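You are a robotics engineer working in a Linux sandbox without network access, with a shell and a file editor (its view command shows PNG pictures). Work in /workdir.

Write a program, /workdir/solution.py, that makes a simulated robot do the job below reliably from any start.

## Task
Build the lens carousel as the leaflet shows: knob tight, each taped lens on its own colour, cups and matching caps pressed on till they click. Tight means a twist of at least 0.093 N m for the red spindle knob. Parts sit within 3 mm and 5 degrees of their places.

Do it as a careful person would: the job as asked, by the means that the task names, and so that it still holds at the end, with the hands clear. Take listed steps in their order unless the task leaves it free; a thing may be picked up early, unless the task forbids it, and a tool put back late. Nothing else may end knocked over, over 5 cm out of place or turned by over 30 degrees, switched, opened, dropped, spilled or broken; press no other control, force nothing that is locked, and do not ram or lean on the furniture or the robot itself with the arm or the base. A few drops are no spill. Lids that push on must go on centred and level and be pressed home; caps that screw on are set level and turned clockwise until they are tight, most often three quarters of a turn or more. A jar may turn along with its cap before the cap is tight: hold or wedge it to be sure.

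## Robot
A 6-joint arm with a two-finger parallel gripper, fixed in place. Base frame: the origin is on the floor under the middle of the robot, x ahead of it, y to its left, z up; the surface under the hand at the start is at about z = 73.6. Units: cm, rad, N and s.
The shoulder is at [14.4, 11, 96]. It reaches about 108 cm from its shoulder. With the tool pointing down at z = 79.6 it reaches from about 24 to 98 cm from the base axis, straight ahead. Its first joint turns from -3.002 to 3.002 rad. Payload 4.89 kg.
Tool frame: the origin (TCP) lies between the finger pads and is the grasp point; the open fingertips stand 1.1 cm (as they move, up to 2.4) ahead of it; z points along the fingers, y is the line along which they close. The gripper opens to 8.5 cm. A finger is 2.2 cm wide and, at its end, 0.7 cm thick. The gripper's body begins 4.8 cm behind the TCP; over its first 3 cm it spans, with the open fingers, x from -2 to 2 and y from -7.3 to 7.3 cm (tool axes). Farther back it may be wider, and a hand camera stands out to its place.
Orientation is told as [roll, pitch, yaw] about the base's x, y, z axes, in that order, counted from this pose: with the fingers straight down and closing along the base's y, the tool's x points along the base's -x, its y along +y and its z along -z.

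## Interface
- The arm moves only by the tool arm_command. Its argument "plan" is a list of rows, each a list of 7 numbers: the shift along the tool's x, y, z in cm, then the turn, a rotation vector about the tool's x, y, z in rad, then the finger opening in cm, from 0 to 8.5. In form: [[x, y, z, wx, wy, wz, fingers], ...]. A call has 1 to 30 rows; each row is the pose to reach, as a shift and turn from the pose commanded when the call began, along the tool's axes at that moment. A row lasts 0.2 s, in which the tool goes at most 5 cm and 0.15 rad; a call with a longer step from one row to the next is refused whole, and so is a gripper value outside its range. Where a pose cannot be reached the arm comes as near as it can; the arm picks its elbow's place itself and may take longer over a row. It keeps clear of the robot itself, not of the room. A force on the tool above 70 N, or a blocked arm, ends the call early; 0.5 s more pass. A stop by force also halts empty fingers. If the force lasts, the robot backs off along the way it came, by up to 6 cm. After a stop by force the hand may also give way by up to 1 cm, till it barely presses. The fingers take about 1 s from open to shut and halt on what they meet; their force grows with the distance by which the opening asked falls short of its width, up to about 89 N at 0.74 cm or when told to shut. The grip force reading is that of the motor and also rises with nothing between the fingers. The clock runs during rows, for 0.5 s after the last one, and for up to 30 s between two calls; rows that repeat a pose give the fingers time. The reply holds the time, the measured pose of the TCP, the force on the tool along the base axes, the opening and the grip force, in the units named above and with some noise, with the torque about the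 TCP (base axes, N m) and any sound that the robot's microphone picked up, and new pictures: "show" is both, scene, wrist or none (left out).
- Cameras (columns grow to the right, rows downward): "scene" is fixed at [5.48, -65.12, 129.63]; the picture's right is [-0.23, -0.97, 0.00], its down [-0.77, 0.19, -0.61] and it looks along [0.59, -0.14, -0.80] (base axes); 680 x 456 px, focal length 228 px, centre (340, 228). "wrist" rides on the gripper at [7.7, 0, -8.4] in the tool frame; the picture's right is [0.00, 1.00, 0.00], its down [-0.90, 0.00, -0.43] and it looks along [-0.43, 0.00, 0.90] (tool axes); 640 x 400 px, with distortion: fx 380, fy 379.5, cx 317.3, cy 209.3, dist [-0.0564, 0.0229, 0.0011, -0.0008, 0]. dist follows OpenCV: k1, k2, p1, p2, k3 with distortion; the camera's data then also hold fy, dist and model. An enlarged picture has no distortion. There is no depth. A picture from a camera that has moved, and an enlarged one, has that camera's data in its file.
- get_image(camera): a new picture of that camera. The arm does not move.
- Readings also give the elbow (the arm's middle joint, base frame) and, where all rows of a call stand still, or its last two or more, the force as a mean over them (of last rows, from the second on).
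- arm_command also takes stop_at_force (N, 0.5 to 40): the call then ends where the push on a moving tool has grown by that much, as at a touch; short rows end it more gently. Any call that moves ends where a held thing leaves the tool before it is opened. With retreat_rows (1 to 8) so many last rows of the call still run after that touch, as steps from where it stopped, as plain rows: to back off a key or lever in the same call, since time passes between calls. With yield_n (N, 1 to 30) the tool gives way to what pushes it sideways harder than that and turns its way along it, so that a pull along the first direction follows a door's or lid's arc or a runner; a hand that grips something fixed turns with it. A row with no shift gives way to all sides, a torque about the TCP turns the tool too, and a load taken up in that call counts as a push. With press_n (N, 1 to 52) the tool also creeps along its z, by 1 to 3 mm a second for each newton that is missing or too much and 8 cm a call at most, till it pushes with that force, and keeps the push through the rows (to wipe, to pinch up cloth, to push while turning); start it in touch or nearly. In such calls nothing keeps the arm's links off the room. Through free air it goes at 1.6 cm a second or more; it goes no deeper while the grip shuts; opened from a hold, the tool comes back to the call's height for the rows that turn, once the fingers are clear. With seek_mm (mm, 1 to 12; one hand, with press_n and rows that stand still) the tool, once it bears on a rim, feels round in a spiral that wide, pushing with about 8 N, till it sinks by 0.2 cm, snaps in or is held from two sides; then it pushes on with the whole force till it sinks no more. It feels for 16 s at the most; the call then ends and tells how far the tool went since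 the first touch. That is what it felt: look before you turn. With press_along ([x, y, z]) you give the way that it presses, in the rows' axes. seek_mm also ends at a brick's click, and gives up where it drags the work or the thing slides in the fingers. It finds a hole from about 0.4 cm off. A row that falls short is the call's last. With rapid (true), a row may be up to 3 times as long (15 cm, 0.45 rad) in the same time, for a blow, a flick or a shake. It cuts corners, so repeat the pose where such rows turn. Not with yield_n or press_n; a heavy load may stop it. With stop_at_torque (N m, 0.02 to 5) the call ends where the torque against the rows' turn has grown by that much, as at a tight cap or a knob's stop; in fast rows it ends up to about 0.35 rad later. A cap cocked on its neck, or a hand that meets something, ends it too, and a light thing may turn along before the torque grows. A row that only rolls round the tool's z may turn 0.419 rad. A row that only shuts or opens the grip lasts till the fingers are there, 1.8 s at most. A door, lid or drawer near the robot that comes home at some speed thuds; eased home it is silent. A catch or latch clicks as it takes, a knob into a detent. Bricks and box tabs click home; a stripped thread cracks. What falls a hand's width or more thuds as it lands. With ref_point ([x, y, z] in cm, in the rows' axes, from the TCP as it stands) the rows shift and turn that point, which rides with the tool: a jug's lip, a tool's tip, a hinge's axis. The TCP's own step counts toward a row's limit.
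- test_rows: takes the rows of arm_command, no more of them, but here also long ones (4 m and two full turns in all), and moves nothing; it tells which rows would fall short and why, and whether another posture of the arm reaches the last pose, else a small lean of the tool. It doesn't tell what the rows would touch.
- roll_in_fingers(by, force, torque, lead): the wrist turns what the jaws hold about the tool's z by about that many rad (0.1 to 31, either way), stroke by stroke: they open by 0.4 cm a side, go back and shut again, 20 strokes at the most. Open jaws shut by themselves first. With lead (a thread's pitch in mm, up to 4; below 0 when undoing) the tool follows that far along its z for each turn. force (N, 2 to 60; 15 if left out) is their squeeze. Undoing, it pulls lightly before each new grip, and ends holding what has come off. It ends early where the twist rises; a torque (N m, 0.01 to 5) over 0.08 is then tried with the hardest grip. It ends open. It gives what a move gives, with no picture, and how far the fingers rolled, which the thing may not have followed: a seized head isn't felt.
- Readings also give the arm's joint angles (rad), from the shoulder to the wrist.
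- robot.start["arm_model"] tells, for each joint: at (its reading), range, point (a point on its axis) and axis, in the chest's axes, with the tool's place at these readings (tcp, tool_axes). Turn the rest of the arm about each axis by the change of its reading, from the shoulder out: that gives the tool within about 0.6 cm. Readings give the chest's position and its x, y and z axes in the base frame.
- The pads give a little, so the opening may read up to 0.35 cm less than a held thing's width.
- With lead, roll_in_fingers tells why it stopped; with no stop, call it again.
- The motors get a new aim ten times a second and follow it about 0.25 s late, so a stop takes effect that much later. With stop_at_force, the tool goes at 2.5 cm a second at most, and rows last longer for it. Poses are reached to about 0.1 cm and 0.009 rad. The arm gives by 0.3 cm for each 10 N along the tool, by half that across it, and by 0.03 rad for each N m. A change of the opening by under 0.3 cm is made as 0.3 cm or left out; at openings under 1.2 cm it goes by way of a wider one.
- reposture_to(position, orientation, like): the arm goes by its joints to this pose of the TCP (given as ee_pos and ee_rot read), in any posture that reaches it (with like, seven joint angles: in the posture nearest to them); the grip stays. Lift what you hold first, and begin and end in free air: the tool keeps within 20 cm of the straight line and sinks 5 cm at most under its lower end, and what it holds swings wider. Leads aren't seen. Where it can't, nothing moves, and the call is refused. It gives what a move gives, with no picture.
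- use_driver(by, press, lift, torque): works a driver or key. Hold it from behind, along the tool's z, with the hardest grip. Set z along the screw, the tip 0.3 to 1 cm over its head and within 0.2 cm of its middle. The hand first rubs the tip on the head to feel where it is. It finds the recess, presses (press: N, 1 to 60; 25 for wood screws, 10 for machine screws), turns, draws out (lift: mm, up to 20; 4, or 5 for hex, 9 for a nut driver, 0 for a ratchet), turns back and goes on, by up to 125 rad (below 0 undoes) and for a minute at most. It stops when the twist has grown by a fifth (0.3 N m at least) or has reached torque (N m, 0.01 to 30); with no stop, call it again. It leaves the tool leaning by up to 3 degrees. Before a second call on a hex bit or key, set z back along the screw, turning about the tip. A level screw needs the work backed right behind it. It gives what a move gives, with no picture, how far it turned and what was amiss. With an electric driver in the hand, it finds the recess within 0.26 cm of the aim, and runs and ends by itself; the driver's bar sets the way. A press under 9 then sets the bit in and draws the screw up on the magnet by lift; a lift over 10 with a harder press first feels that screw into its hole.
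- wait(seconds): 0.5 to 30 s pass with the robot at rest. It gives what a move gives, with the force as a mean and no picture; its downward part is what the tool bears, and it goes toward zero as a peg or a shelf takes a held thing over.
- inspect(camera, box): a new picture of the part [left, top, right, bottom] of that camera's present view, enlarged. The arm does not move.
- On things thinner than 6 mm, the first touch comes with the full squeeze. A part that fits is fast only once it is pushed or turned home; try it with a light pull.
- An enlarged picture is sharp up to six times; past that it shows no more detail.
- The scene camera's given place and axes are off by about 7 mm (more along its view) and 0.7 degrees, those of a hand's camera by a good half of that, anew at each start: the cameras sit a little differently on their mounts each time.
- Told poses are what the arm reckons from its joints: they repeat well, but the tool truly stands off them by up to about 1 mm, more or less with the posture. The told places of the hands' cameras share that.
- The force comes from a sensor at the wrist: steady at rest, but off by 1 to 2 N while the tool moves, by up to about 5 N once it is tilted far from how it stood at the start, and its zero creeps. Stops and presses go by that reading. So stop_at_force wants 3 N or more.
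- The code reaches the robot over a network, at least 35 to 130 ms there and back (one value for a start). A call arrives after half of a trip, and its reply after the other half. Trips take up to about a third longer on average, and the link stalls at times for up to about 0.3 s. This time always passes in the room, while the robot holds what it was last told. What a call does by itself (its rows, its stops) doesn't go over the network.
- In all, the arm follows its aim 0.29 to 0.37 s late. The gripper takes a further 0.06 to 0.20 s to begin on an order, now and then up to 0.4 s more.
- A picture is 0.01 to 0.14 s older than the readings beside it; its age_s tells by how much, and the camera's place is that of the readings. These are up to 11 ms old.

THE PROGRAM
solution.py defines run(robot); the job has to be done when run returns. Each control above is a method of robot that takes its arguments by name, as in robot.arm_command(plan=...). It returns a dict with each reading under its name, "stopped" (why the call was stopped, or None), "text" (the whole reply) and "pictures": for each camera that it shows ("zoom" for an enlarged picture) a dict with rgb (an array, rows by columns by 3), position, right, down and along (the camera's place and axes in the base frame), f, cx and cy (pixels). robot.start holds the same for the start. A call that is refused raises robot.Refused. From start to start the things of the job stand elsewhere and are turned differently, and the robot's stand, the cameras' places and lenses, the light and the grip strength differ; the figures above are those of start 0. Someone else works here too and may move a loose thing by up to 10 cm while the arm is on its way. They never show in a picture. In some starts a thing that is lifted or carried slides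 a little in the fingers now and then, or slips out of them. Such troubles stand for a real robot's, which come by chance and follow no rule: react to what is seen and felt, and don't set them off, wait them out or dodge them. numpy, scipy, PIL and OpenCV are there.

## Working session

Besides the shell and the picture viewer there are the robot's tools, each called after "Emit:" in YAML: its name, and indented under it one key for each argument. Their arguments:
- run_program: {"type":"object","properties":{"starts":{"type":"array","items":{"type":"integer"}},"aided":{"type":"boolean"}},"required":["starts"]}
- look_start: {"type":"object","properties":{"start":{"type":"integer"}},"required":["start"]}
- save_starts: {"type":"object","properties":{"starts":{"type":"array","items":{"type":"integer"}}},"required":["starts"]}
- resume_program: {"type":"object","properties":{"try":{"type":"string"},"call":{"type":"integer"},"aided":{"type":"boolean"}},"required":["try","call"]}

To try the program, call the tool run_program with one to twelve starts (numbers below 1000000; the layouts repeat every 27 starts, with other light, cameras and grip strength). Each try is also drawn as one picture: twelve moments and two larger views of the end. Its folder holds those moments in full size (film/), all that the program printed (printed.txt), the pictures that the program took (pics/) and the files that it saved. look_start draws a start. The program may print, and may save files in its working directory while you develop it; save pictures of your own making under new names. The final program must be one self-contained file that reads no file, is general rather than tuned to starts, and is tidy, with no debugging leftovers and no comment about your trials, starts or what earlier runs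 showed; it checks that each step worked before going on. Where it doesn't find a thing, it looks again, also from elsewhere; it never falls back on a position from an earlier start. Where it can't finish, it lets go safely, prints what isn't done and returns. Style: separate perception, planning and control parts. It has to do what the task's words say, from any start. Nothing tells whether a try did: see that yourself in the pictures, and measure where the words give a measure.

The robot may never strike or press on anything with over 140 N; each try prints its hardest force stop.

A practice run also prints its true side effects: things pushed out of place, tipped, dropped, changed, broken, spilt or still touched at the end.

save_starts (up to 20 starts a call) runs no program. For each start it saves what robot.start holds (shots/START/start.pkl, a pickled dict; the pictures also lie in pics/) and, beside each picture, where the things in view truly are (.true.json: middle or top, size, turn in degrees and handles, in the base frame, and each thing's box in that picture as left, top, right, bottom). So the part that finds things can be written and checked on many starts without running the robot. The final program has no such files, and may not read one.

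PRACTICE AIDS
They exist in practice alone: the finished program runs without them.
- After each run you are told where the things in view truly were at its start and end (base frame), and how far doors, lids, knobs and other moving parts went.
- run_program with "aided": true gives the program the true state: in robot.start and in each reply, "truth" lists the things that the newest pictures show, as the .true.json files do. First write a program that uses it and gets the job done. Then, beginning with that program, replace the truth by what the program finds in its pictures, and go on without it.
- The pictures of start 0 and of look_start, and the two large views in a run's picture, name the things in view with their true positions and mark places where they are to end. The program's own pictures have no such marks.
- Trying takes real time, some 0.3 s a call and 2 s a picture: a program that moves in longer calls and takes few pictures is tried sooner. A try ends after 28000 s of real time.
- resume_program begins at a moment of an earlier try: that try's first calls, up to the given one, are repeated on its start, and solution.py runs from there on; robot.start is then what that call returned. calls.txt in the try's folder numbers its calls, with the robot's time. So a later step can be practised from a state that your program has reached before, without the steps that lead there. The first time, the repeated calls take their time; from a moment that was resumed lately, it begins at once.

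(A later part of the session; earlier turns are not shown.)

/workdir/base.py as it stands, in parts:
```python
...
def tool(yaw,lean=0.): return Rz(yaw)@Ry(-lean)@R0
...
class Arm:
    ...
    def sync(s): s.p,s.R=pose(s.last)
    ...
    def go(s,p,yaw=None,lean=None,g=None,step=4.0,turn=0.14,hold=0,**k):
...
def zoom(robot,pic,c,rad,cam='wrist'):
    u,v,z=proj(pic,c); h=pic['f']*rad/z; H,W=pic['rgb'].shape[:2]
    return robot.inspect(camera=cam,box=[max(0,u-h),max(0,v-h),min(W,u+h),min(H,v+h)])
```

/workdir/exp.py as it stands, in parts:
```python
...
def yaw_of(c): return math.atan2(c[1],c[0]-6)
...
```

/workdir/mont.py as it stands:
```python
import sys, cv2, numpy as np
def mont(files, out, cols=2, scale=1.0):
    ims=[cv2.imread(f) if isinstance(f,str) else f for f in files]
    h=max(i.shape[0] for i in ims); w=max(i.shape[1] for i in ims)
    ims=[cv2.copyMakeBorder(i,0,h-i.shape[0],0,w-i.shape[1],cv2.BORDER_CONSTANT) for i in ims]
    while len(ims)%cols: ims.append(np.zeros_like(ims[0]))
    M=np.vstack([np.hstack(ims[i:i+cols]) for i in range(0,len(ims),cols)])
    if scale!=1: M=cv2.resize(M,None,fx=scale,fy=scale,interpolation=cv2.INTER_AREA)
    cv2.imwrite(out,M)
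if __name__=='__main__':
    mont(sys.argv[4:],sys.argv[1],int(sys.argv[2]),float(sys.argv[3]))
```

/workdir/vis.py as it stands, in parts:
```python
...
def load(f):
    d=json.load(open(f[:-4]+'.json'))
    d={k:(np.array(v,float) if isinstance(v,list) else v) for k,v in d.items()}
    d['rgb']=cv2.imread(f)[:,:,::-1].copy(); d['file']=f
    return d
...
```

Emit:
run_program:
  starts: [7,9]
  aided: true

```text
start 7: the program ran to its end; ended at 38 s after 41 calls; force stops 0; side effects: none; picture: runs/012_start7/film.png
truly, at the start (base frame, cm): iron carousel foot middle [55.8, -51.0, 78.8], turned -44.0 degrees; nylon glide ring middle [55.5, -27.6, 75.2], turned 159.0 degrees; pegged wooden platter middle [76.3, -36.3, 76.5], turned 105.0 degrees; brass collar middle [65.4, -20.8, 75.0], turned -91.0 degrees; blue-taped lens middle [19.5, -43.5, 77.5], turned 27.0 degrees; green-taped lens middle [21.7, -56.3, 77.9], turned -133.0 degrees; yellow-taped lens middle [39.1, -55.9, 77.0], turned -175.0 degrees; white-taped lens middle [15.4, -81.0, 78.3], turned -101.0 degrees; red spindle knob middle [44.9, -22.2, 75.6], turned -16.0 degrees; grey lens cup middle [37.7, -29.6, 75.7], turned -79.0 degrees; blue-dotted cap middle [36.8, -68.8, 75.2], turned 139.0 degrees; grey lens cup middle [43.3, -41.0, 75.7], turned 58.0 degrees; green-dotted cap middle [14.3, -62.2, 75.2], turned 35.0 degrees; grey lens cup middle [28.8, -40.7, 75.7], turned -3.0 degrees; yellow-dotted cap middle [14.8, -51.3, 75.2], turned -157.0 degrees; grey lens cup middle [47.6, -62.9, 75.7], turned 95.0 degrees
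truly, at the end (base frame, cm): iron carousel foot middle [55.8, -51.0, 78.8], turned -44.0 degrees; nylon glide ring middle [55.5, -27.6, 75.2], turned 159.0 degrees; pegged wooden platter middle [76.3, -36.3, 76.5], turned 105.0 degrees; brass collar middle [65.4, -20.8, 75.0], turned -91.0 degrees; blue-taped lens middle [19.5, -43.5, 77.5], turned 27.0 degrees; green-taped lens middle [21.7, -56.3, 77.9], turned -133.0 degrees; yellow-taped lens middle [39.1, -55.9, 77.0], turned -175.0 degrees; white-taped lens middle [15.4, -81.0, 78.3], turned -101.0 degrees; red spindle knob middle [44.9, -22.2, 75.6], turned -16.0 degrees; grey lens cup middle [37.7, -29.6, 75.7], turned -79.0 degrees; blue-dotted cap middle [36.8, -68.8, 75.2], turned 139.0 degrees; grey lens cup middle [43.3, -41.0, 75.7], turned 58.0 degrees; green-dotted cap middle [14.3, -62.2, 75.2], turned 35.0 degrees; grey lens cup middle [28.8, -40.7, 75.7], turned -3.0 degrees; yellow-dotted cap middle [14.8, -51.3, 75.2], turned -157.0 degrees; grey lens cup middle [47.6, -62.9, 75.7], turned 95.0 degrees
ct_force=[-0.1, 1.4, 0.3] moment=[-0.2, 0.0, -0.03] gripper_width=8.53 finge
{'position': array([ 53.58, -40.24, 104.27]), 'right': array([0.6454, 0.7638, 0.0009]), 'down': array([ 0.6889, -0.5826,  0.4313]), 'along': array([ 0.3299, -0.2778, -0.9022]), 'f': 820.4, 'cx': 313.6, 'cy': 416.8, 'age_s': 0.029, 'rgb': (397, 640, 3)} ['stopped', 'text', '2.16 times; it has an f, cx and cy of its own', 'truth', 'pictures']
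{'position': array([ 53.58, -40.24, 104.27]), 'right': array([0.6453, 0.764 , 0.0008]), 'down': array([ 0.689 , -0.5824,  0.4314]), 'along': array([ 0.33  , -0.2778, -0.9021]), 'f': 366.5, 'cx': 316.4, 'cy': 211.6, 'age_s': 0.039, 'rgb': (397, 640, 3)}
[ 0.  0. -1.] err [-0.01 -0.02  0.05] [0.0, -0.001, -0.702]
[ 0.  0. -2.] err [ 0.02 -0.01  0.01] [0.0, -0.001, -0.702]
[ 0.  0. -3.] err [ 0.03 -0.03  0.04] [0.0, -0.001, -0.702]
[ 0.  0. -3.] err [ 0.03 -0.02  0.06] [0.0, -0.001, -0.702]
[ 0.03  0.   -3.  ] err [ 0.   -0.02  0.05] [0.0, -0.001, -0.702]
[ 0.06  0.   -3.  ] err [-0.03 -0.02  0.05] [0.0, -0.001, -0.702]
[ 0.09  0.   -3.  ] err [0.02 0.01 0.04] [0.0, -0.001, -0.702]
[ 0.12  0.   -3.  ] err [-0.01  0.01  0.05] [0.0, -0.001, -0.702]
[ 0.15  0.   -3.  ] err [-0.05  0.01  0.05] [0.0, -0.001, -0.702]
[ 0.18  0.   -3.  ] err [-0.07  0.01  0.04] [0.0, -0.001, -0.702]
[ 0.15  0.   -3.  ] err [-0.04  0.01  0.04] [0.0, -0.001, -0.702]
[ 0.12  0.   -3.  ] err [-0.02  0.01  0.05] [0.0, -0.001, -0.702]
[ 0.09  0.   -3.  ] err [0.02 0.01 0.04] [0.0, -0.001, -0.702]
[ 0.06  0.   -3.  ] err [0.04 0.01 0.04] [0.0, -0.001, -0.702]
[ 0.03  0.   -3.  ] err [0.   0.05 0.07] [0.0, -0.001, -0.702]
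[ 0.  0. -3.] err [0.04 0.05 0.06] [0.0, -0.001, -0.702]
[ 0.    0.03 -3.3 ] err [0.03 0.01 0.04] [0.0, -0.001, -0.702]
[ 0.    0.06 -3.6 ] err [ 0.02 -0.02  0.04] [0.0, -0.001, -0.702]
[ 0.    0.09 -3.9 ] err [ 0.04 -0.07  0.06] [0.0, -0.001, -0.702]
[ 0.    0.12 -4.2 ] err [0.01 0.04 0.03] [0.0, -0.001, -0.702]
[ 0.    0.09 -4.5 ] err [-0.02  0.06  0.01] [0.0, -0.001, -0.702]
[ 0.    0.06 -4.8 ] err [ 0.01 -0.03  0.01] [0.0, -0.001, -0.702]
[ 0.    0.03 -5.1 ] err [0.01 0.02 0.04] [0.0, -0.001, -0.702]
[ 0.   0.  -5.4] err [0.02 0.03 0.05] [0.0, -0.001, -0.702]
[ 0.   0.  -5.9] err [0.   0.01 0.03] [0.0, -0.001, -0.702]
[ 0.   0.  -6.4] err [-0.01  0.02 -0.01] [0.0, -0.001, -0.702]
[ 0.   0.  -6.9] err [0.01 0.01 0.06] [0.0, -0.001, -0.702]
[ 0.   0.  -6.4] err [0.01 0.03 0.05] [0.0, -0.001, -0.702]
[ 0.   0.  -5.9] err [0.02 0.05 0.09] [0.0, -0.001, -0.702]

start 9: the program ran to its end; ended at 39 s after 41 calls; force stops 0; side effects: none; picture: runs/012_start9/film.png
truly, at the start (base frame, cm): iron carousel foot middle [86.1, -35.8, 78.5], turned 153.0 degrees; nylon glide ring middle [87.0, -1.1, 74.9], turned -150.0 degrees; pegged wooden platter middle [102.0, -17.2, 76.2], turned 137.0 degrees; brass collar middle [69.3, -24.2, 74.7], turned -144.0 degrees; blue-taped lens middle [78.1, -60.1, 77.2], turned -29.0 degrees; green-taped lens middle [52.5, -50.1, 77.6], turned -176.0 degrees; yellow-taped lens middle [71.8, -48.5, 76.6], turned -48.0 degrees; white-taped lens middle [41.4, -63.7, 77.9], turned -116.0 degrees; red spindle knob middle [63.2, -19.7, 75.3], turned 113.0 degrees; grey lens cup middle [76.4, 1.1, 75.3], turned 61.0 degrees; blue-dotted cap middle [59.8, -67.2, 74.8], turned 35.0 degrees; grey lens cup middle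 [58.2, -27.9, 75.3], turned 7.0 degrees; green-dotted cap middle [44.6, -43.4, 74.8], turned 118.0 degrees; grey lens cup middle [68.0, -37.7, 75.3], turned 12.0 degrees; yellow-dotted cap middle [67.8, -60.9, 74.8], turned -132.0 degrees; grey lens cup middle [57.8, -42.6, 75.3], turned 50.0 degrees
truly, at the end (base frame, cm): iron carousel foot middle [86.1, -35.8, 78.5], turned 153.0 degrees; nylon glide ring middle [87.0, -1.1, 74.9], turned -150.0 degrees; pegged wooden platter middle [102.0, -17.2, 76.2], turned 137.0 degrees; brass collar middle [69.3, -24.2, 74.7], turned -144.0 degrees; blue-taped lens middle [78.1, -60.1, 77.2], turned -29.0 degrees; green-taped lens middle [52.5, -50.1, 77.6], turned -176.0 degrees; yellow-taped lens middle [71.8, -48.5, 76.6], turned -48.0 degrees; white-taped lens middle [41.4, -63.7, 77.9], turned -116.0 degrees; red spindle knob middle [63.2, -19.7, 75.3], turned 113.0 degrees; blue-dotted cap middle [59.8, -67.2, 74.8], turned 35.0 degrees; grey lens cup middle [58.2, -27.9, 75.3], turned 7.0 degrees; green-dotted cap middle [44.6, -43.4, 74.8], turned 118.0 degrees; grey lens cup middle [68.0, -37.7, 75.3], turned 12.0 degrees; yellow-dotted cap middle [67.8, -60.9, 74.8], turned -132.0 degrees; grey lens cup middle [57.8, -42.6, 75.3], turned 50.0 degrees; white-dotted cap middle [69.3, -73.8, 74.8], turned 114.0 degrees
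51 finge
{'position': array([ 53.55, -40.3 , 104.29]), 'right': array([0.6431, 0.7657, 0.0046]), 'down': array([ 0.6894, -0.5817,  0.4318]), 'along': array([ 0.3333, -0.2745, -0.902 ]), 'f': 820.4, 'cx': 313.6, 'cy': 416.8, 'age_s': 0.03, 'rgb': (397, 640, 3)} ['stopped', 'text', '2.16 times; it has an f, cx and cy of its own', 'truth', 'pictures']
{'position': array([ 53.55, -40.29, 104.29]), 'right': array([0.6431, 0.7658, 0.0045]), 'down': array([ 0.6894, -0.5816,  0.4319]), 'along': array([ 0.3333, -0.2746, -0.9019]), 'f': 366.5, 'cx': 316.4, 'cy': 211.6, 'age_s': 0.05, 'rgb': (397, 640, 3)}
[ 0.  0. -1.] err [-0.02  0.04  0.03] [0.004, -0.001, -0.698]
[ 0.  0. -2.] err [-0.02  0.03  0.07] [0.004, -0.001, -0.698]
[ 0.  0. -3.] err [-0.01  0.04  0.03] [0.004, -0.001, -0.698]
[ 0.  0. -3.] err [-0.01  0.04  0.04] [0.004, -0.001, -0.698]
[ 0.03  0.   -3.  ] err [-0.04  0.04  0.04] [0.004, -0.001, -0.698]
[ 0.06  0.   -3.  ] err [ 0.01 -0.01  0.05] [0.004, -0.001, -0.698]
[ 0.09  0.   -3.  ] err [-0.02 -0.01  0.06] [0.004, -0.001, -0.698]
[ 0.12  0.   -3.  ] err [-0.05 -0.01  0.06] [0.004, -0.001, -0.698]
[ 0.15  0.   -3.  ] err [-0.02  0.08  0.06] [0.004, -0.001, -0.698]
[ 0.18  0.   -3.  ] err [0.02 0.05 0.05] [0.004, -0.001, -0.698]
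[ 0.15  0.   -3.  ] err [0.04 0.04 0.06] [0.004, -0.001, -0.698]
[ 0.12  0.   -3.  ] err [0.01 0.09 0.07] [0.004, -0.001, -0.698]
[ 0.09  0.   -3.  ] err [0.04 0.09 0.06] [0.004, -0.001, -0.698]
[ 0.06  0.   -3.  ] err [ 0.03 -0.01  0.04] [0.004, -0.001, -0.698]
[ 0.03  0.   -3.  ] err [ 0.06 -0.01  0.04] [0.004, -0.001, -0.698]
[ 0.  0. -3.] err [-0.02  0.03  0.06] [0.004, -0.001, -0.698]
[ 0.    0.03 -3.3 ] err [-0.01  0.    0.02] [0.004, -0.001, -0.698]
[ 0.    0.06 -3.6 ] err [ 0.02 -0.02  0.05] [0.004, -0.001, -0.698]
[ 0.    0.09 -3.9 ] err [0.07 0.02 0.04] [0.004, -0.001, -0.698]
[ 0.    0.12 -4.2 ] err [ 0.04 -0.    0.03] [0.004, -0.001, -0.698]
[ 0.    0.09 -4.5 ] err [0.03 0.04 0.03] [0.004, -0.001, -0.698]
[ 0.    0.06 -4.8 ] err [0.04 0.09 0.03] [0.004, -0.001, -0.698]
[ 0.    0.03 -5.1 ] err [-0.02  0.01  0.04] [0.004, -0.001, -0.698]
[ 0.   0.  -5.4] err [0.01 0.02 0.02] [0.004, -0.001, -0.698]
[ 0.   0.  -5.9] err [-0.01  0.04  0.05] [0.004, -0.001, -0.698]
[ 0.   0.  -6.4] err [-0.02  0.04  0.04] [0.004, -0.001, -0.698]
[ 0.   0.  -6.9] err [-0.03  0.03  0.02] [0.004, -0.001, -0.698]
[ 0.   0.  -6.4] err [-0.02  0.04  0.04] [0.004, -0.001, -0.698]
[ 0.   0.  -5.9] err [0.01 0.04 0.04] [0.004, -0.001, -0.698]
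```

```bash
cd /workdir; head -n 11 runs/012_start7/printed.txt | cut -c1-420; head -n 11 runs/012_start9/printed.txt | cut -c1-260; ls runs/012_start9/pics; python3 mont.py tmp/a.png 3 0.9 runs/012_start7/pics/*.png runs/012_start9/pics/*.png
```

```text
scene cam [ 22.09 -64.83 130.54]
[ 22. -65.  96.] {'stopped': None, 'every row is in reach': '', 'truth': [{'name': 'iron carousel foot', 'centre': [55.8, -51.0, 78.8], 'size': [15.0, 15.0, 8.4], 'yaw': -44.0, 'tilt': 0, 'foot_top_z': [74.6, 83.0]}, {'name': 'nylon glide ring', 'centre': [55.5, -27.6, 75.2], 'size': [5.6, 5.6, 1.2], 'yaw': 159.0, 'tilt': 0, 'foot_top_z': [74.6, 75.8]}, {'name': 'pegged wooden platter', 'centre': [76.3, -36.3, 76.5],
[ 22. -65. 107.] {'stopped': None, 'every row is in reach': '', 'truth': [{'name': 'iron carousel foot', 'centre': [55.8, -51.0, 78.8], 'size': [15.0, 15.0, 8.4], 'yaw': -44.0, 'tilt': 0, 'foot_top_z': [74.6, 83.0]}, {'name': 'nylon glide ring', 'centre': [55.5, -27.6, 75.2], 'size': [5.6, 5.6, 1.2], 'yaw': 159.0, 'tilt': 0, 'foot_top_z': [74.6, 75.8]}, {'name': 'pegged wooden platter', 'centre': [76.3, -36.3, 76.5],
[ 22. -65. 121.] {'stopped': None, 'every row is in reach': '', 'truth': [{'name': 'iron carousel foot', 'centre': [55.8, -51.0, 78.8], 'size': [15.0, 15.0, 8.4], 'yaw': -44.0, 'tilt': 0, 'foot_top_z': [74.6, 83.0]}, {'name': 'nylon glide ring', 'centre': [55.5, -27.6, 75.2], 'size': [5.6, 5.6, 1.2], 'yaw': 159.0, 'tilt': 0, 'foot_top_z': [74.6, 75.8]}, {'name': 'pegged wooden platter', 'centre': [76.3, -36.3, 76.5],
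[  4. -70. 100.] {'stopped': None, 'every row is in reach': '', 'truth': [{'name': 'iron carousel foot', 'centre': [55.8, -51.0, 78.8], 'size': [15.0, 15.0, 8.4], 'yaw': -44.0, 'tilt': 0, 'foot_top_z': [74.6, 83.0]}, {'name': 'nylon glide ring', 'centre': [55.5, -27.6, 75.2], 'size': [5.6, 5.6, 1.2], 'yaw': 159.0, 'tilt': 0, 'foot_top_z': [74.6, 75.8]}, {'name': 'pegged wooden platter', 'centre': [76.3, -36.3, 76.5],
[ -6. -69. 100.] {'stopped': None, 'would fall short': "row 1 (row 1: the arm would meet the robot's body; short by 9.0 cm and 0.192 rad; no clear posture reaches the last pose from here; it does with the tool turned by [0.052, 0.262, 0.0] rad about the base axes)", 'truth': [{'name': 'iron carousel foot', 'centre': [55.8, -51.0, 78.8], 'size': [15.0, 15.0, 8.4], 'yaw': -44.0, 'tilt': 0, 'foot_top_z': [74.6, 83.0]}, 
[-17. -66. 100.] {'stopped': None, 'would fall short': "row 1 (row 1: the arm would meet the robot's body; short by 17.9 cm and 0.367 rad; no clear posture reaches the last pose from here; it does with the tool turned by [0.175, 0.489, 0.0] rad about the base axes)", 'truth': [{'name': 'iron carousel foot', 'centre': [55.8, -51.0, 78.8], 'size': [15.0, 15.0, 8.4], 'yaw': -44.0, 'tilt': 0, 'foot_top_z': [74.6, 83.0]},
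[-29. -60. 100.] {'stopped': None, 'would fall short': "row 1 (row 1: the arm would meet the robot's body; short by 47.5 cm and 1.03 rad; no clear posture reaches the last pose from here)", 'truth': [{'name': 'iron carousel foot', 'centre': [55.8, -51.0, 78.8], 'size': [15.0, 15.0, 8.4], 'yaw': -44.0, 'tilt': 0, 'foot_top_z': [74.6, 83.0]}, {'name': 'nylon glide ring', 'centre': [55.5, -27.6, 75.2], 'size': [5.6, 5.6
[ 73.  21. 100.] {'stopped': None, 'every row is in reach': '', 'truth': [{'name': 'iron carousel foot', 'centre': [55.8, -51.0, 78.8], 'size': [15.0, 15.0, 8.4], 'yaw': -44.0, 'tilt': 0, 'foot_top_z': [74.6, 83.0]}, {'name': 'nylon glide ring', 'centre': [55.5, -27.6, 75.2], 'size': [5.6, 5.6, 1.2], 'yaw': 159.0, 'tilt': 0, 'foot_top_z': [74.6, 75.8]}, {'name': 'pegged wooden platter', 'centre': [76.3, -36.3, 76.5],
[ 64.  40. 100.] {'stopped': None, 'every row is in reach': '', 'truth': [{'name': 'iron carousel foot', 'centre': [55.8, -51.0, 78.8], 'size': [15.0, 15.0, 8.4], 'yaw': -44.0, 'tilt': 0, 'foot_top_z': [74.6, 83.0]}, {'name': 'nylon glide ring', 'centre': [55.5, -27.6, 75.2], 'size': [5.6, 5.6, 1.2], 'yaw': 159.0, 'tilt': 0, 'foot_top_z': [74.6, 75.8]}, {'name': 'pegged wooden platter', 'centre': [76.3, -36.3, 76.5],
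clock=4.2 ee_pos=[59.51, -45.08, 95.91] ee_rot=[0.0, -0.001, -0.702] contact_force=[-0.1, 1.4, 0.3] moment=[-0.2, 0.0, -0.03] gripper_width=8.53 finge
scene cam [ 40.2  -64.57 146.2 ]
[ 40. -65. 111.] {'stopped': None, 'every row is in reach': '', 'truth': [{'name': 'iron carousel foot', 'centre': [86.1, -35.8, 78.5], 'size': [15.0, 15.0, 8.4], 'yaw': 153.0, 'tilt': 0, 'foot_top_z': [74.3, 82.7]}, {'name': 'nylon glide ring', 'centre': [87.
[ 40. -65. 122.] {'stopped': None, 'every row is in reach': '', 'truth': [{'name': 'iron carousel foot', 'centre': [86.1, -35.8, 78.5], 'size': [15.0, 15.0, 8.4], 'yaw': 153.0, 'tilt': 0, 'foot_top_z': [74.3, 82.7]}, {'name': 'nylon glide ring', 'centre': [87.
[ 40. -65. 136.] {'stopped': None, 'would fall short': 'row 1 (row 1: joint 3 at its end (1 is at the shoulder); short by 9.9 cm and 0.105 rad; no clear posture reaches the last pose from here; it does with the tool turned by [-0.471, -0.244, 0.0] rad about th
[  4. -70. 100.] {'stopped': None, 'every row is in reach': '', 'truth': [{'name': 'iron carousel foot', 'centre': [86.1, -35.8, 78.5], 'size': [15.0, 15.0, 8.4], 'yaw': 153.0, 'tilt': 0, 'foot_top_z': [74.3, 82.7]}, {'name': 'nylon glide ring', 'centre': [87.
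[ -6. -69. 100.] {'stopped': None, 'would fall short': "row 1 (row 1: the arm would meet the robot's body; short by 10.1 cm and 0.157 rad; no clear posture reaches the last pose from here; it does with the tool turned by [0.052, 0.262, 0.0] rad about the base 
[-17. -66. 100.] {'stopped': None, 'would fall short': "row 1 (row 1: the arm would meet the robot's body; short by 40.6 cm and 0.716 rad; no clear posture reaches the last pose from here; it does with the tool turned by [0.175, 0.489, 0.0] rad about the base 
[-29. -60. 100.] {'stopped': None, 'would fall short': "row 1 (row 1: the arm would meet the robot's body; short by 48.4 cm and 0.89 rad; no clear posture reaches the last pose from here)", 'truth': [{'name': 'iron carousel foot', 'centre': [86.1, -35.8, 78.5]
[ 73.  21. 100.] {'stopped': None, 'every row is in reach': '', 'truth': [{'name': 'iron carousel foot', 'centre': [86.1, -35.8, 78.5], 'size': [15.0, 15.0, 8.4], 'yaw': 153.0, 'tilt': 0, 'foot_top_z': [74.3, 82.7]}, {'name': 'nylon glide ring', 'centre': [87.
[ 64.  40. 100.] {'stopped': None, 'every row is in reach': '', 'truth': [{'name': 'iron carousel foot', 'centre': [86.1, -35.8, 78.5], 'size': [15.0, 15.0, 8.4], 'yaw': 153.0, 'tilt': 0, 'foot_top_z': [74.3, 82.7]}, {'name': 'nylon glide ring', 'centre': [87.
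clock=5.5 ee_pos=[59.53, -45.11, 95.92] ee_rot=[0.005, -0.002, -0.7] contact_force=[1.0, 0.3, -0.8] moment=[-0.06, 0.14, 0.0] gripper_width=8.51 finge
000_scene.json
000_scene.png
000_wrist.json
000_wrist.png
010_wrist.json
010_wrist.png
012_zoom.json
012_zoom.png
013_zoom.json
013_zoom.png
```

View /workdir/tmp/a.png

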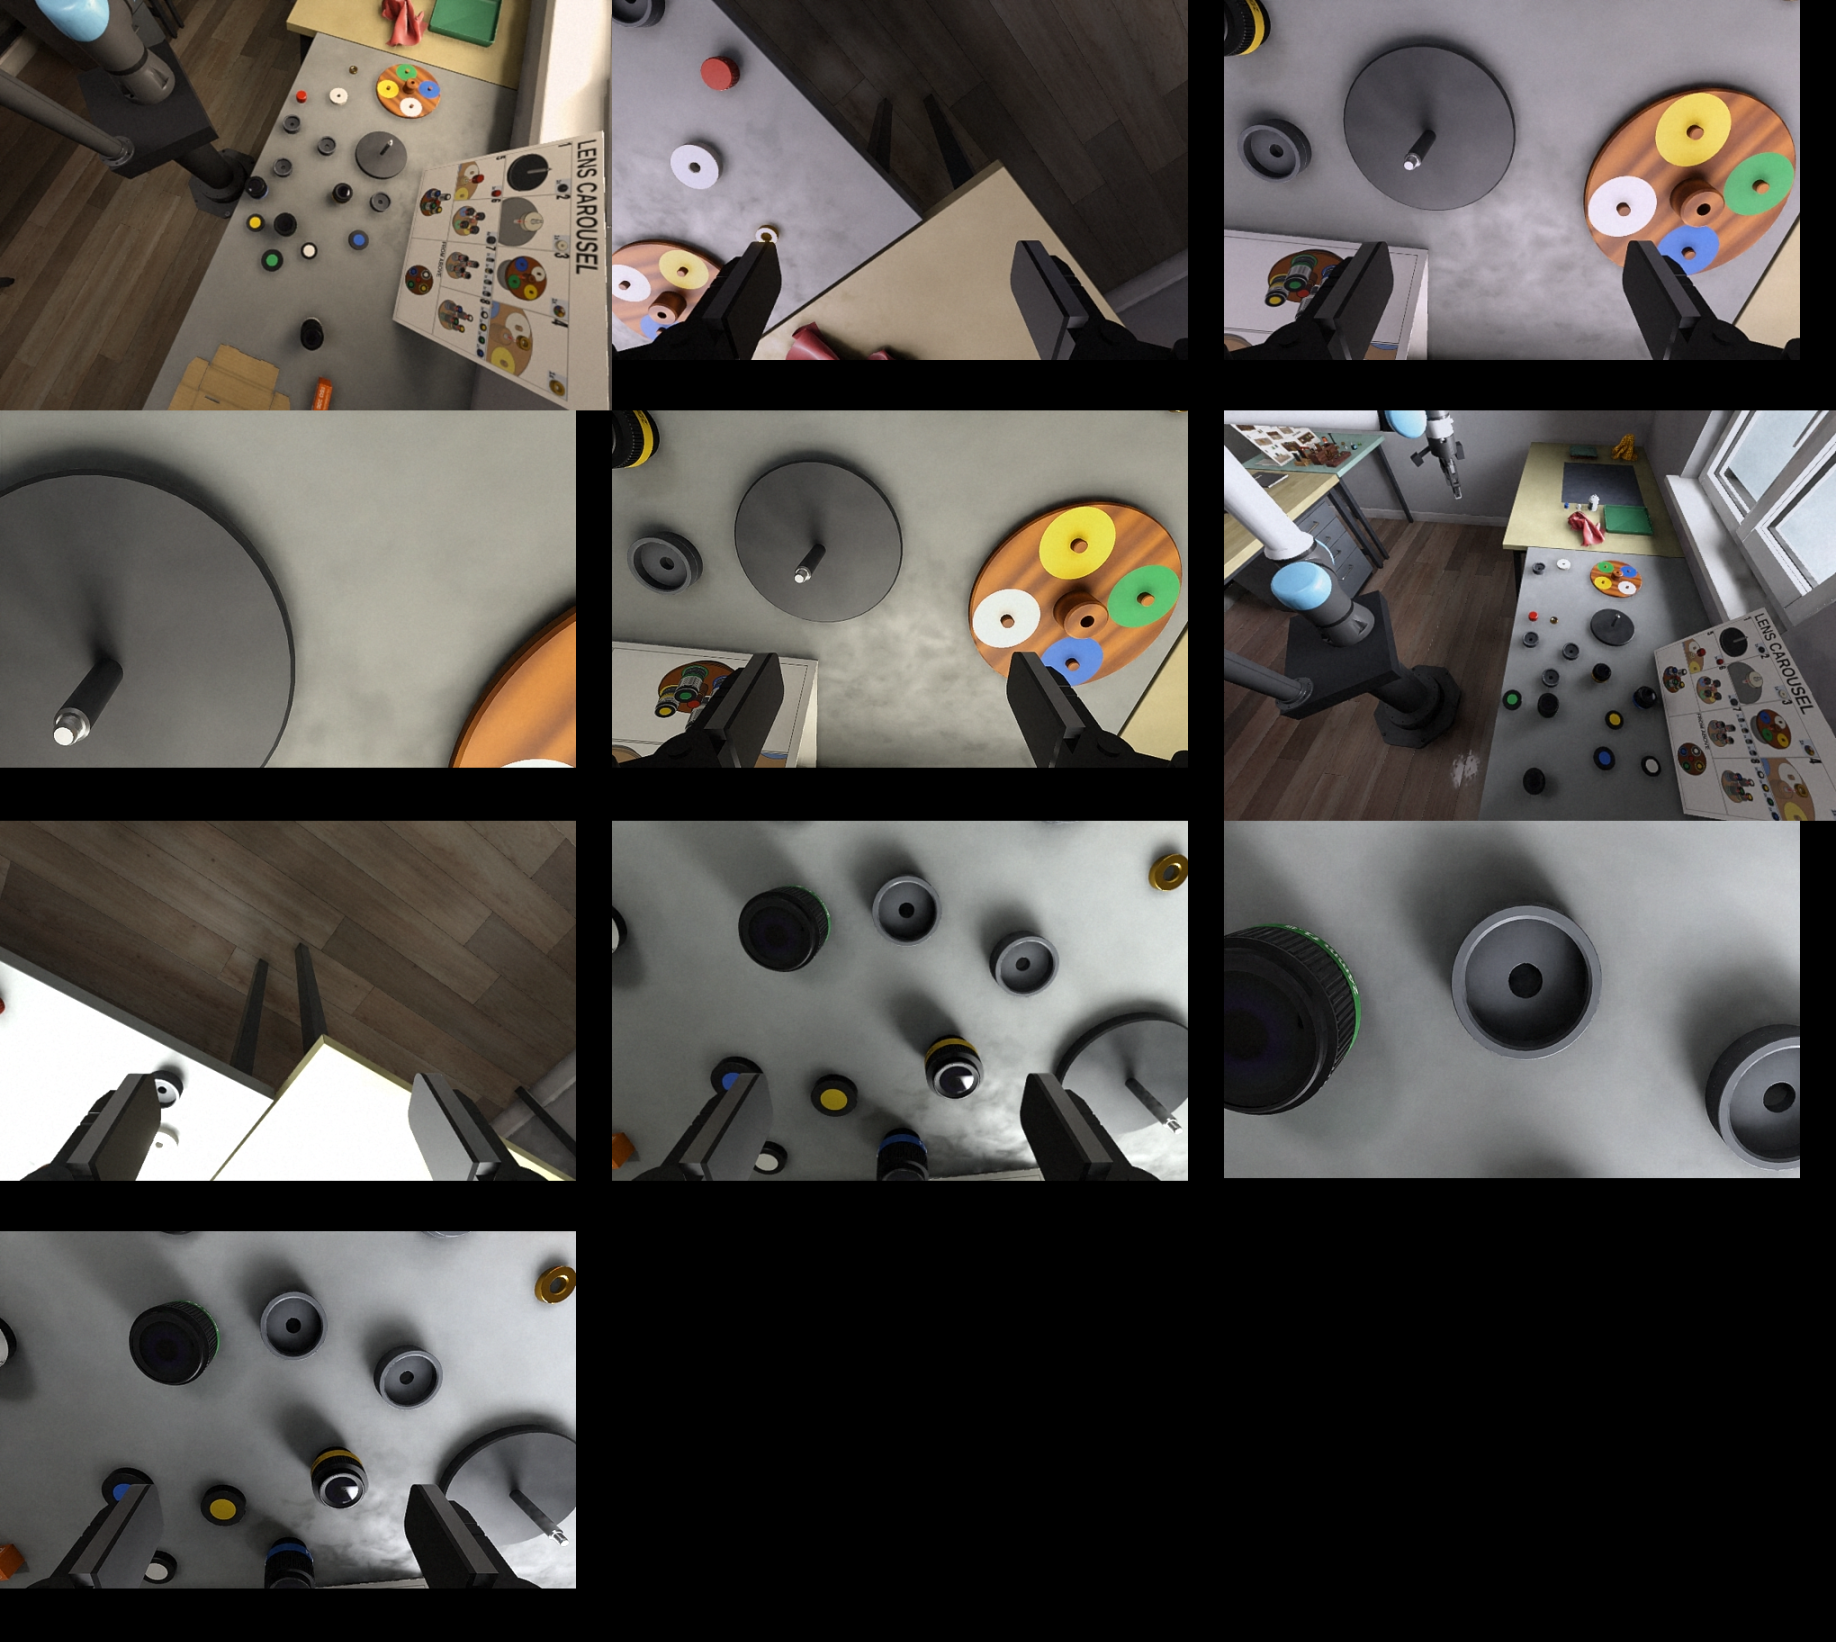

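```bash
cd /workdir; python3 -c "
import pickle,json,numpy as np
for i in range(20):
    s=pickle.load(open(f'shots/{i}/start.pkl','rb')); c=s['pictures']['scene']; p=c['position']+c['along']*(73.6-c['position'][2])/c['along'][2]
    T=json.load(open(f'shots/{i}/pics/000_scene.true.json'))['things']; P=np.array([t['centre'] for t in T])-[6,0,0]
    az=np.degrees(np.arctan2(P[:,1],P[:,0])); r=np.hypot(P[:,0],P[:,1]); a=np.degrees(np.arctan2(p[1],p[0]-6))
    F=P[0]; near=sorted((round(float(np.hypot(*(q-F)[:2])-t['size'][0]/2),1),t['name'].split()[-1]) for q,t in zip(P[3:],T[3:]))[:2]
    print(i,'aim az %.0f r %.0f'%(a,np.hypot(p[0]-6,p[1])),'parts az %.0f..%.0f r %.0f..%.0f'%(az.min()-a,az.max()-a,r.min(),r.max()),'foot %.0f'%r[0],'far',[(t['name'].split()[-1],int(x)) for t,x in zip(T,r) if x>89],near)
"
```

```text
0 aim az -61 r 86 parts az -28..35 r 49..89 foot 64 far [('lens', 89)] [(11.8, 'knob'), (13.1, 'cup')]
1 aim az -39 r 110 parts az -27..42 r 57..91 foot 77 far [('platter', 91), ('lens', 90), ('cap', 89)] [(11.0, 'lens'), (13.0, 'lens')]
2 aim az -52 r 151 parts az -24..50 r 46..81 foot 61 far [] [(11.9, 'cup'), (12.5, 'cup')]
3 aim az -49 r 78 parts az -31..50 r 48..83 foot 64 far [] [(10.2, 'cup'), (10.9, 'lens')]
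4 aim az -67 r 48 parts az -17..57 r 44..78 foot 73 far [] [(12.6, 'cup'), (13.8, 'cup')]
5 aim az -49 r 50 parts az -35..44 r 42..76 foot 70 far [] [(12.8, 'collar'), (16.2, 'lens')]
6 aim az -22 r 46 parts az -45..12 r 53..91 foot 83 far [('cap', 90)] [(11.7, 'cup'), (13.8, 'collar')]
7 aim az -66 r 57 parts az -17..47 r 43..82 foot 71 far [] [(11.7, 'cup'), (13.3, 'cup')]
8 aim az -68 r 42 parts az -24..41 r 55..97 foot 74 far [('lens', 96), ('lens', 89)] [(12.5, 'collar'), (12.6, 'lens')]
9 aim az -18 r 60 parts az -43..19 r 58..98 foot 88 far [('platter', 97), ('lens', 93)] [(15.4, 'cup'), (16.5, 'lens')]
10 aim az -44 r 64 parts az -24..52 r 48..86 foot 86 far [] [(11.4, 'cup'), (22.2, 'collar')]
11 aim az -25 r 46 parts az -32..24 r 51..90 foot 72 far [('platter', 90), ('cup', 89)] [(12.6, 'lens'), (14.6, 'cup')]
12 aim az -62 r 68 parts az -15..46 r 55..87 foot 82 far [] [(10.8, 'cap'), (15.2, 'lens')]
13 aim az -44 r 65 parts az -35..34 r 48..81 foot 81 far [] [(15.4, 'cup'), (15.7, 'lens')]
14 aim az -45 r 43 parts az -28..41 r 55..90 foot 72 far [('cap', 89)] [(11.5, 'collar'), (11.8, 'knob')]
15 aim az -44 r 68 parts az -26..30 r 55..89 foot 79 far [] [(13.6, 'lens'), (15.0, 'cup')]
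16 aim az -47 r 73 parts az -28..29 r 56..103 foot 75 far [('lens', 89), ('lens', 93), ('cap', 102)] [(12.5, 'lens'), (13.3, 'cap')]
17 aim az -52 r 48 parts az -17..43 r 51..85 foot 78 far [] [(10.1, 'cup'), (11.7, 'cup')]
18 aim az -70 r 70 parts az -25..44 r 56..92 foot 71 far [('lens', 91)] [(9.8, 'cup'), (10.9, 'lens')]
19 aim az -48 r 59 parts az -29..48 r 47..85 foot 75 far [] [(12.3, 'knob'), (12.8, 'lens')]
```

```bash
mkdir -p /workdir/src /workdir/data; cd /workdir; cat > gather.py <<'E'
import sys,os,json
sys.path.insert(0,'/workdir')
from exp import *
def kin(p,R):
    z=R[:,2]; W=np.array(p)-24.2*z-[6,0,96]; q1=math.atan2(W[1],W[0])-math.asin(13.4/np.hypot(W[0],W[1])); n=np.array([-math.sin(q1),math.cos(q1),0])
    u=np.cross(z,n); u/=np.linalg.norm(u); f=-R[:,0]
    return 81.7-np.linalg.norm(W-10*u-13.4*n), q1, math.atan2(np.cross(u,f)@z,u@f)
def run(robot):
    a=Arm(robot); T={}; log=[]
    def note(r,**k):
        for t in r['truth']: T[(t['name'],round(t['centre'][0]),round(t['centre'][1]))]=dict(t,seen=a.last['clock'])
        for cam,pic in r['pictures'].items():
            n='d%03d'%len(log); cv2.imwrite(n+'.png',pic['rgb'][:,:,::-1])
            log.append(dict(k,file=n+'.png',cam=cam,pic={x:(y.tolist() if hasattr(y,'tolist') else y) for x,y in pic.items() if x!='rgb'},reply={x:a.last[x] for x in ('clock','ee_pos','ee_rot','gripper_width')},truth=r['truth']))
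    import cv2
    for t in robot.start['truth']: T[(t['name'],round(t['centre'][0]),round(t['centre'][1]))]=dict(t,seen=0)
    z0=robot.start['truth'][0]['foot_top_z'][0]
    def ok(p,yaw,lean):
        if kin(p,tool(yaw,lean))[0]<1.5: return False
        if kin(p,tool(yaw,lean))[1]>-1.5: return True
        a.sync()
        return 'every row' in robot.test_rows(plan=[[*map(float,a.R.T@(np.array(p)-a.p)),*map(float,Rot.from_matrix(a.R.T@tool(yaw,lean)).as_rotvec()),8.5]])['text']
    azs=[yaw_of(t['centre']) for t in T.values()]
    try:
        for i,az in enumerate(np.arange(max(azs)+0.25,min(azs)-0.05,-0.1)):
            r=(60,82)[i%2]; p=[6+r*math.cos(az),r*math.sin(az),102]
            if ok(p,az-math.pi/2,-0.15): note(a.go(p,az-math.pi/2,-0.15,hold=2,show='wrist'),kind='survey')
        parts=[t for t in T.values() if t['name'].split()[-1] in('cup','lens','cap','foot','ring','platter','collar','knob') and 'bottle' not in t['name']]
        t=min([t for t in parts if t['name'].split()[-1] in ('cap','cup')],key=lambda t:abs(np.hypot(t['centre'][0]-6,t['centre'][1])-62)+20*abs(yaw_of(t['centre'])-np.mean(azs)))
        c=np.array([*t['centre'][:2],z0+1]); az=yaw_of(c)
        for dy,lean,x,y,z in [(-1.9,0,2,0,13),(0,0,3,0,27),(0,0,3,0,11),(0,0,3,9,13),(0,0,3,-9,13),(0,0.35,2,0,14),(0,-0.45,2,0,14),(1.5,0,2,0,13)]:
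            p=c-tool(az+dy,lean)@[x,y,z]
            if not ok(p,az+dy,lean): continue
            r=a.go(p,az+dy,lean,hold=2,show='wrist'); note(r,kind='cal',name=t['name'],centre=t['centre'])
            note(zoom(robot,r['pictures']['wrist'],c,4.3),kind='cal',name=t['name'],centre=t['centre'])
        rng=np.random.default_rng(1)
        for t in sorted(parts,key=lambda t:yaw_of(t['centre'])):
            c=np.array([*t['centre'][:2],t['foot_top_z'][1]]); az=yaw_of(c); big=t['size'][0]>10
            for dy,lean in [(rng.uniform(-1.5,1.5),0),(0,0.2),(2.6,-0.4),(2.7,-0.65)]:
                p=c-tool(az+dy,lean)@[0 if big else 3.5,0,11+4*abs(lean)+4*big]
                if ok(p,az+dy,lean): break
            else: continue
            r=a.go(p,az+dy,lean,hold=2,show='wrist'); note(r,kind='hover',name=t['name'],centre=t['centre'])
            note(zoom(robot,r['pictures']['wrist'],c,4.0),kind='hover',name=t['name'],centre=t['centre'])
    except RuntimeError as e: print(str(e)[:500])
    json.dump(dict(z0=z0,truth=list(T.values()),log=log),open('log.json','w'))
    print(len(log),[t for t in T.values() if t['name']=='leaflet'][:1])
E
cp gather.py solution.py
```

```text
(no output)
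```

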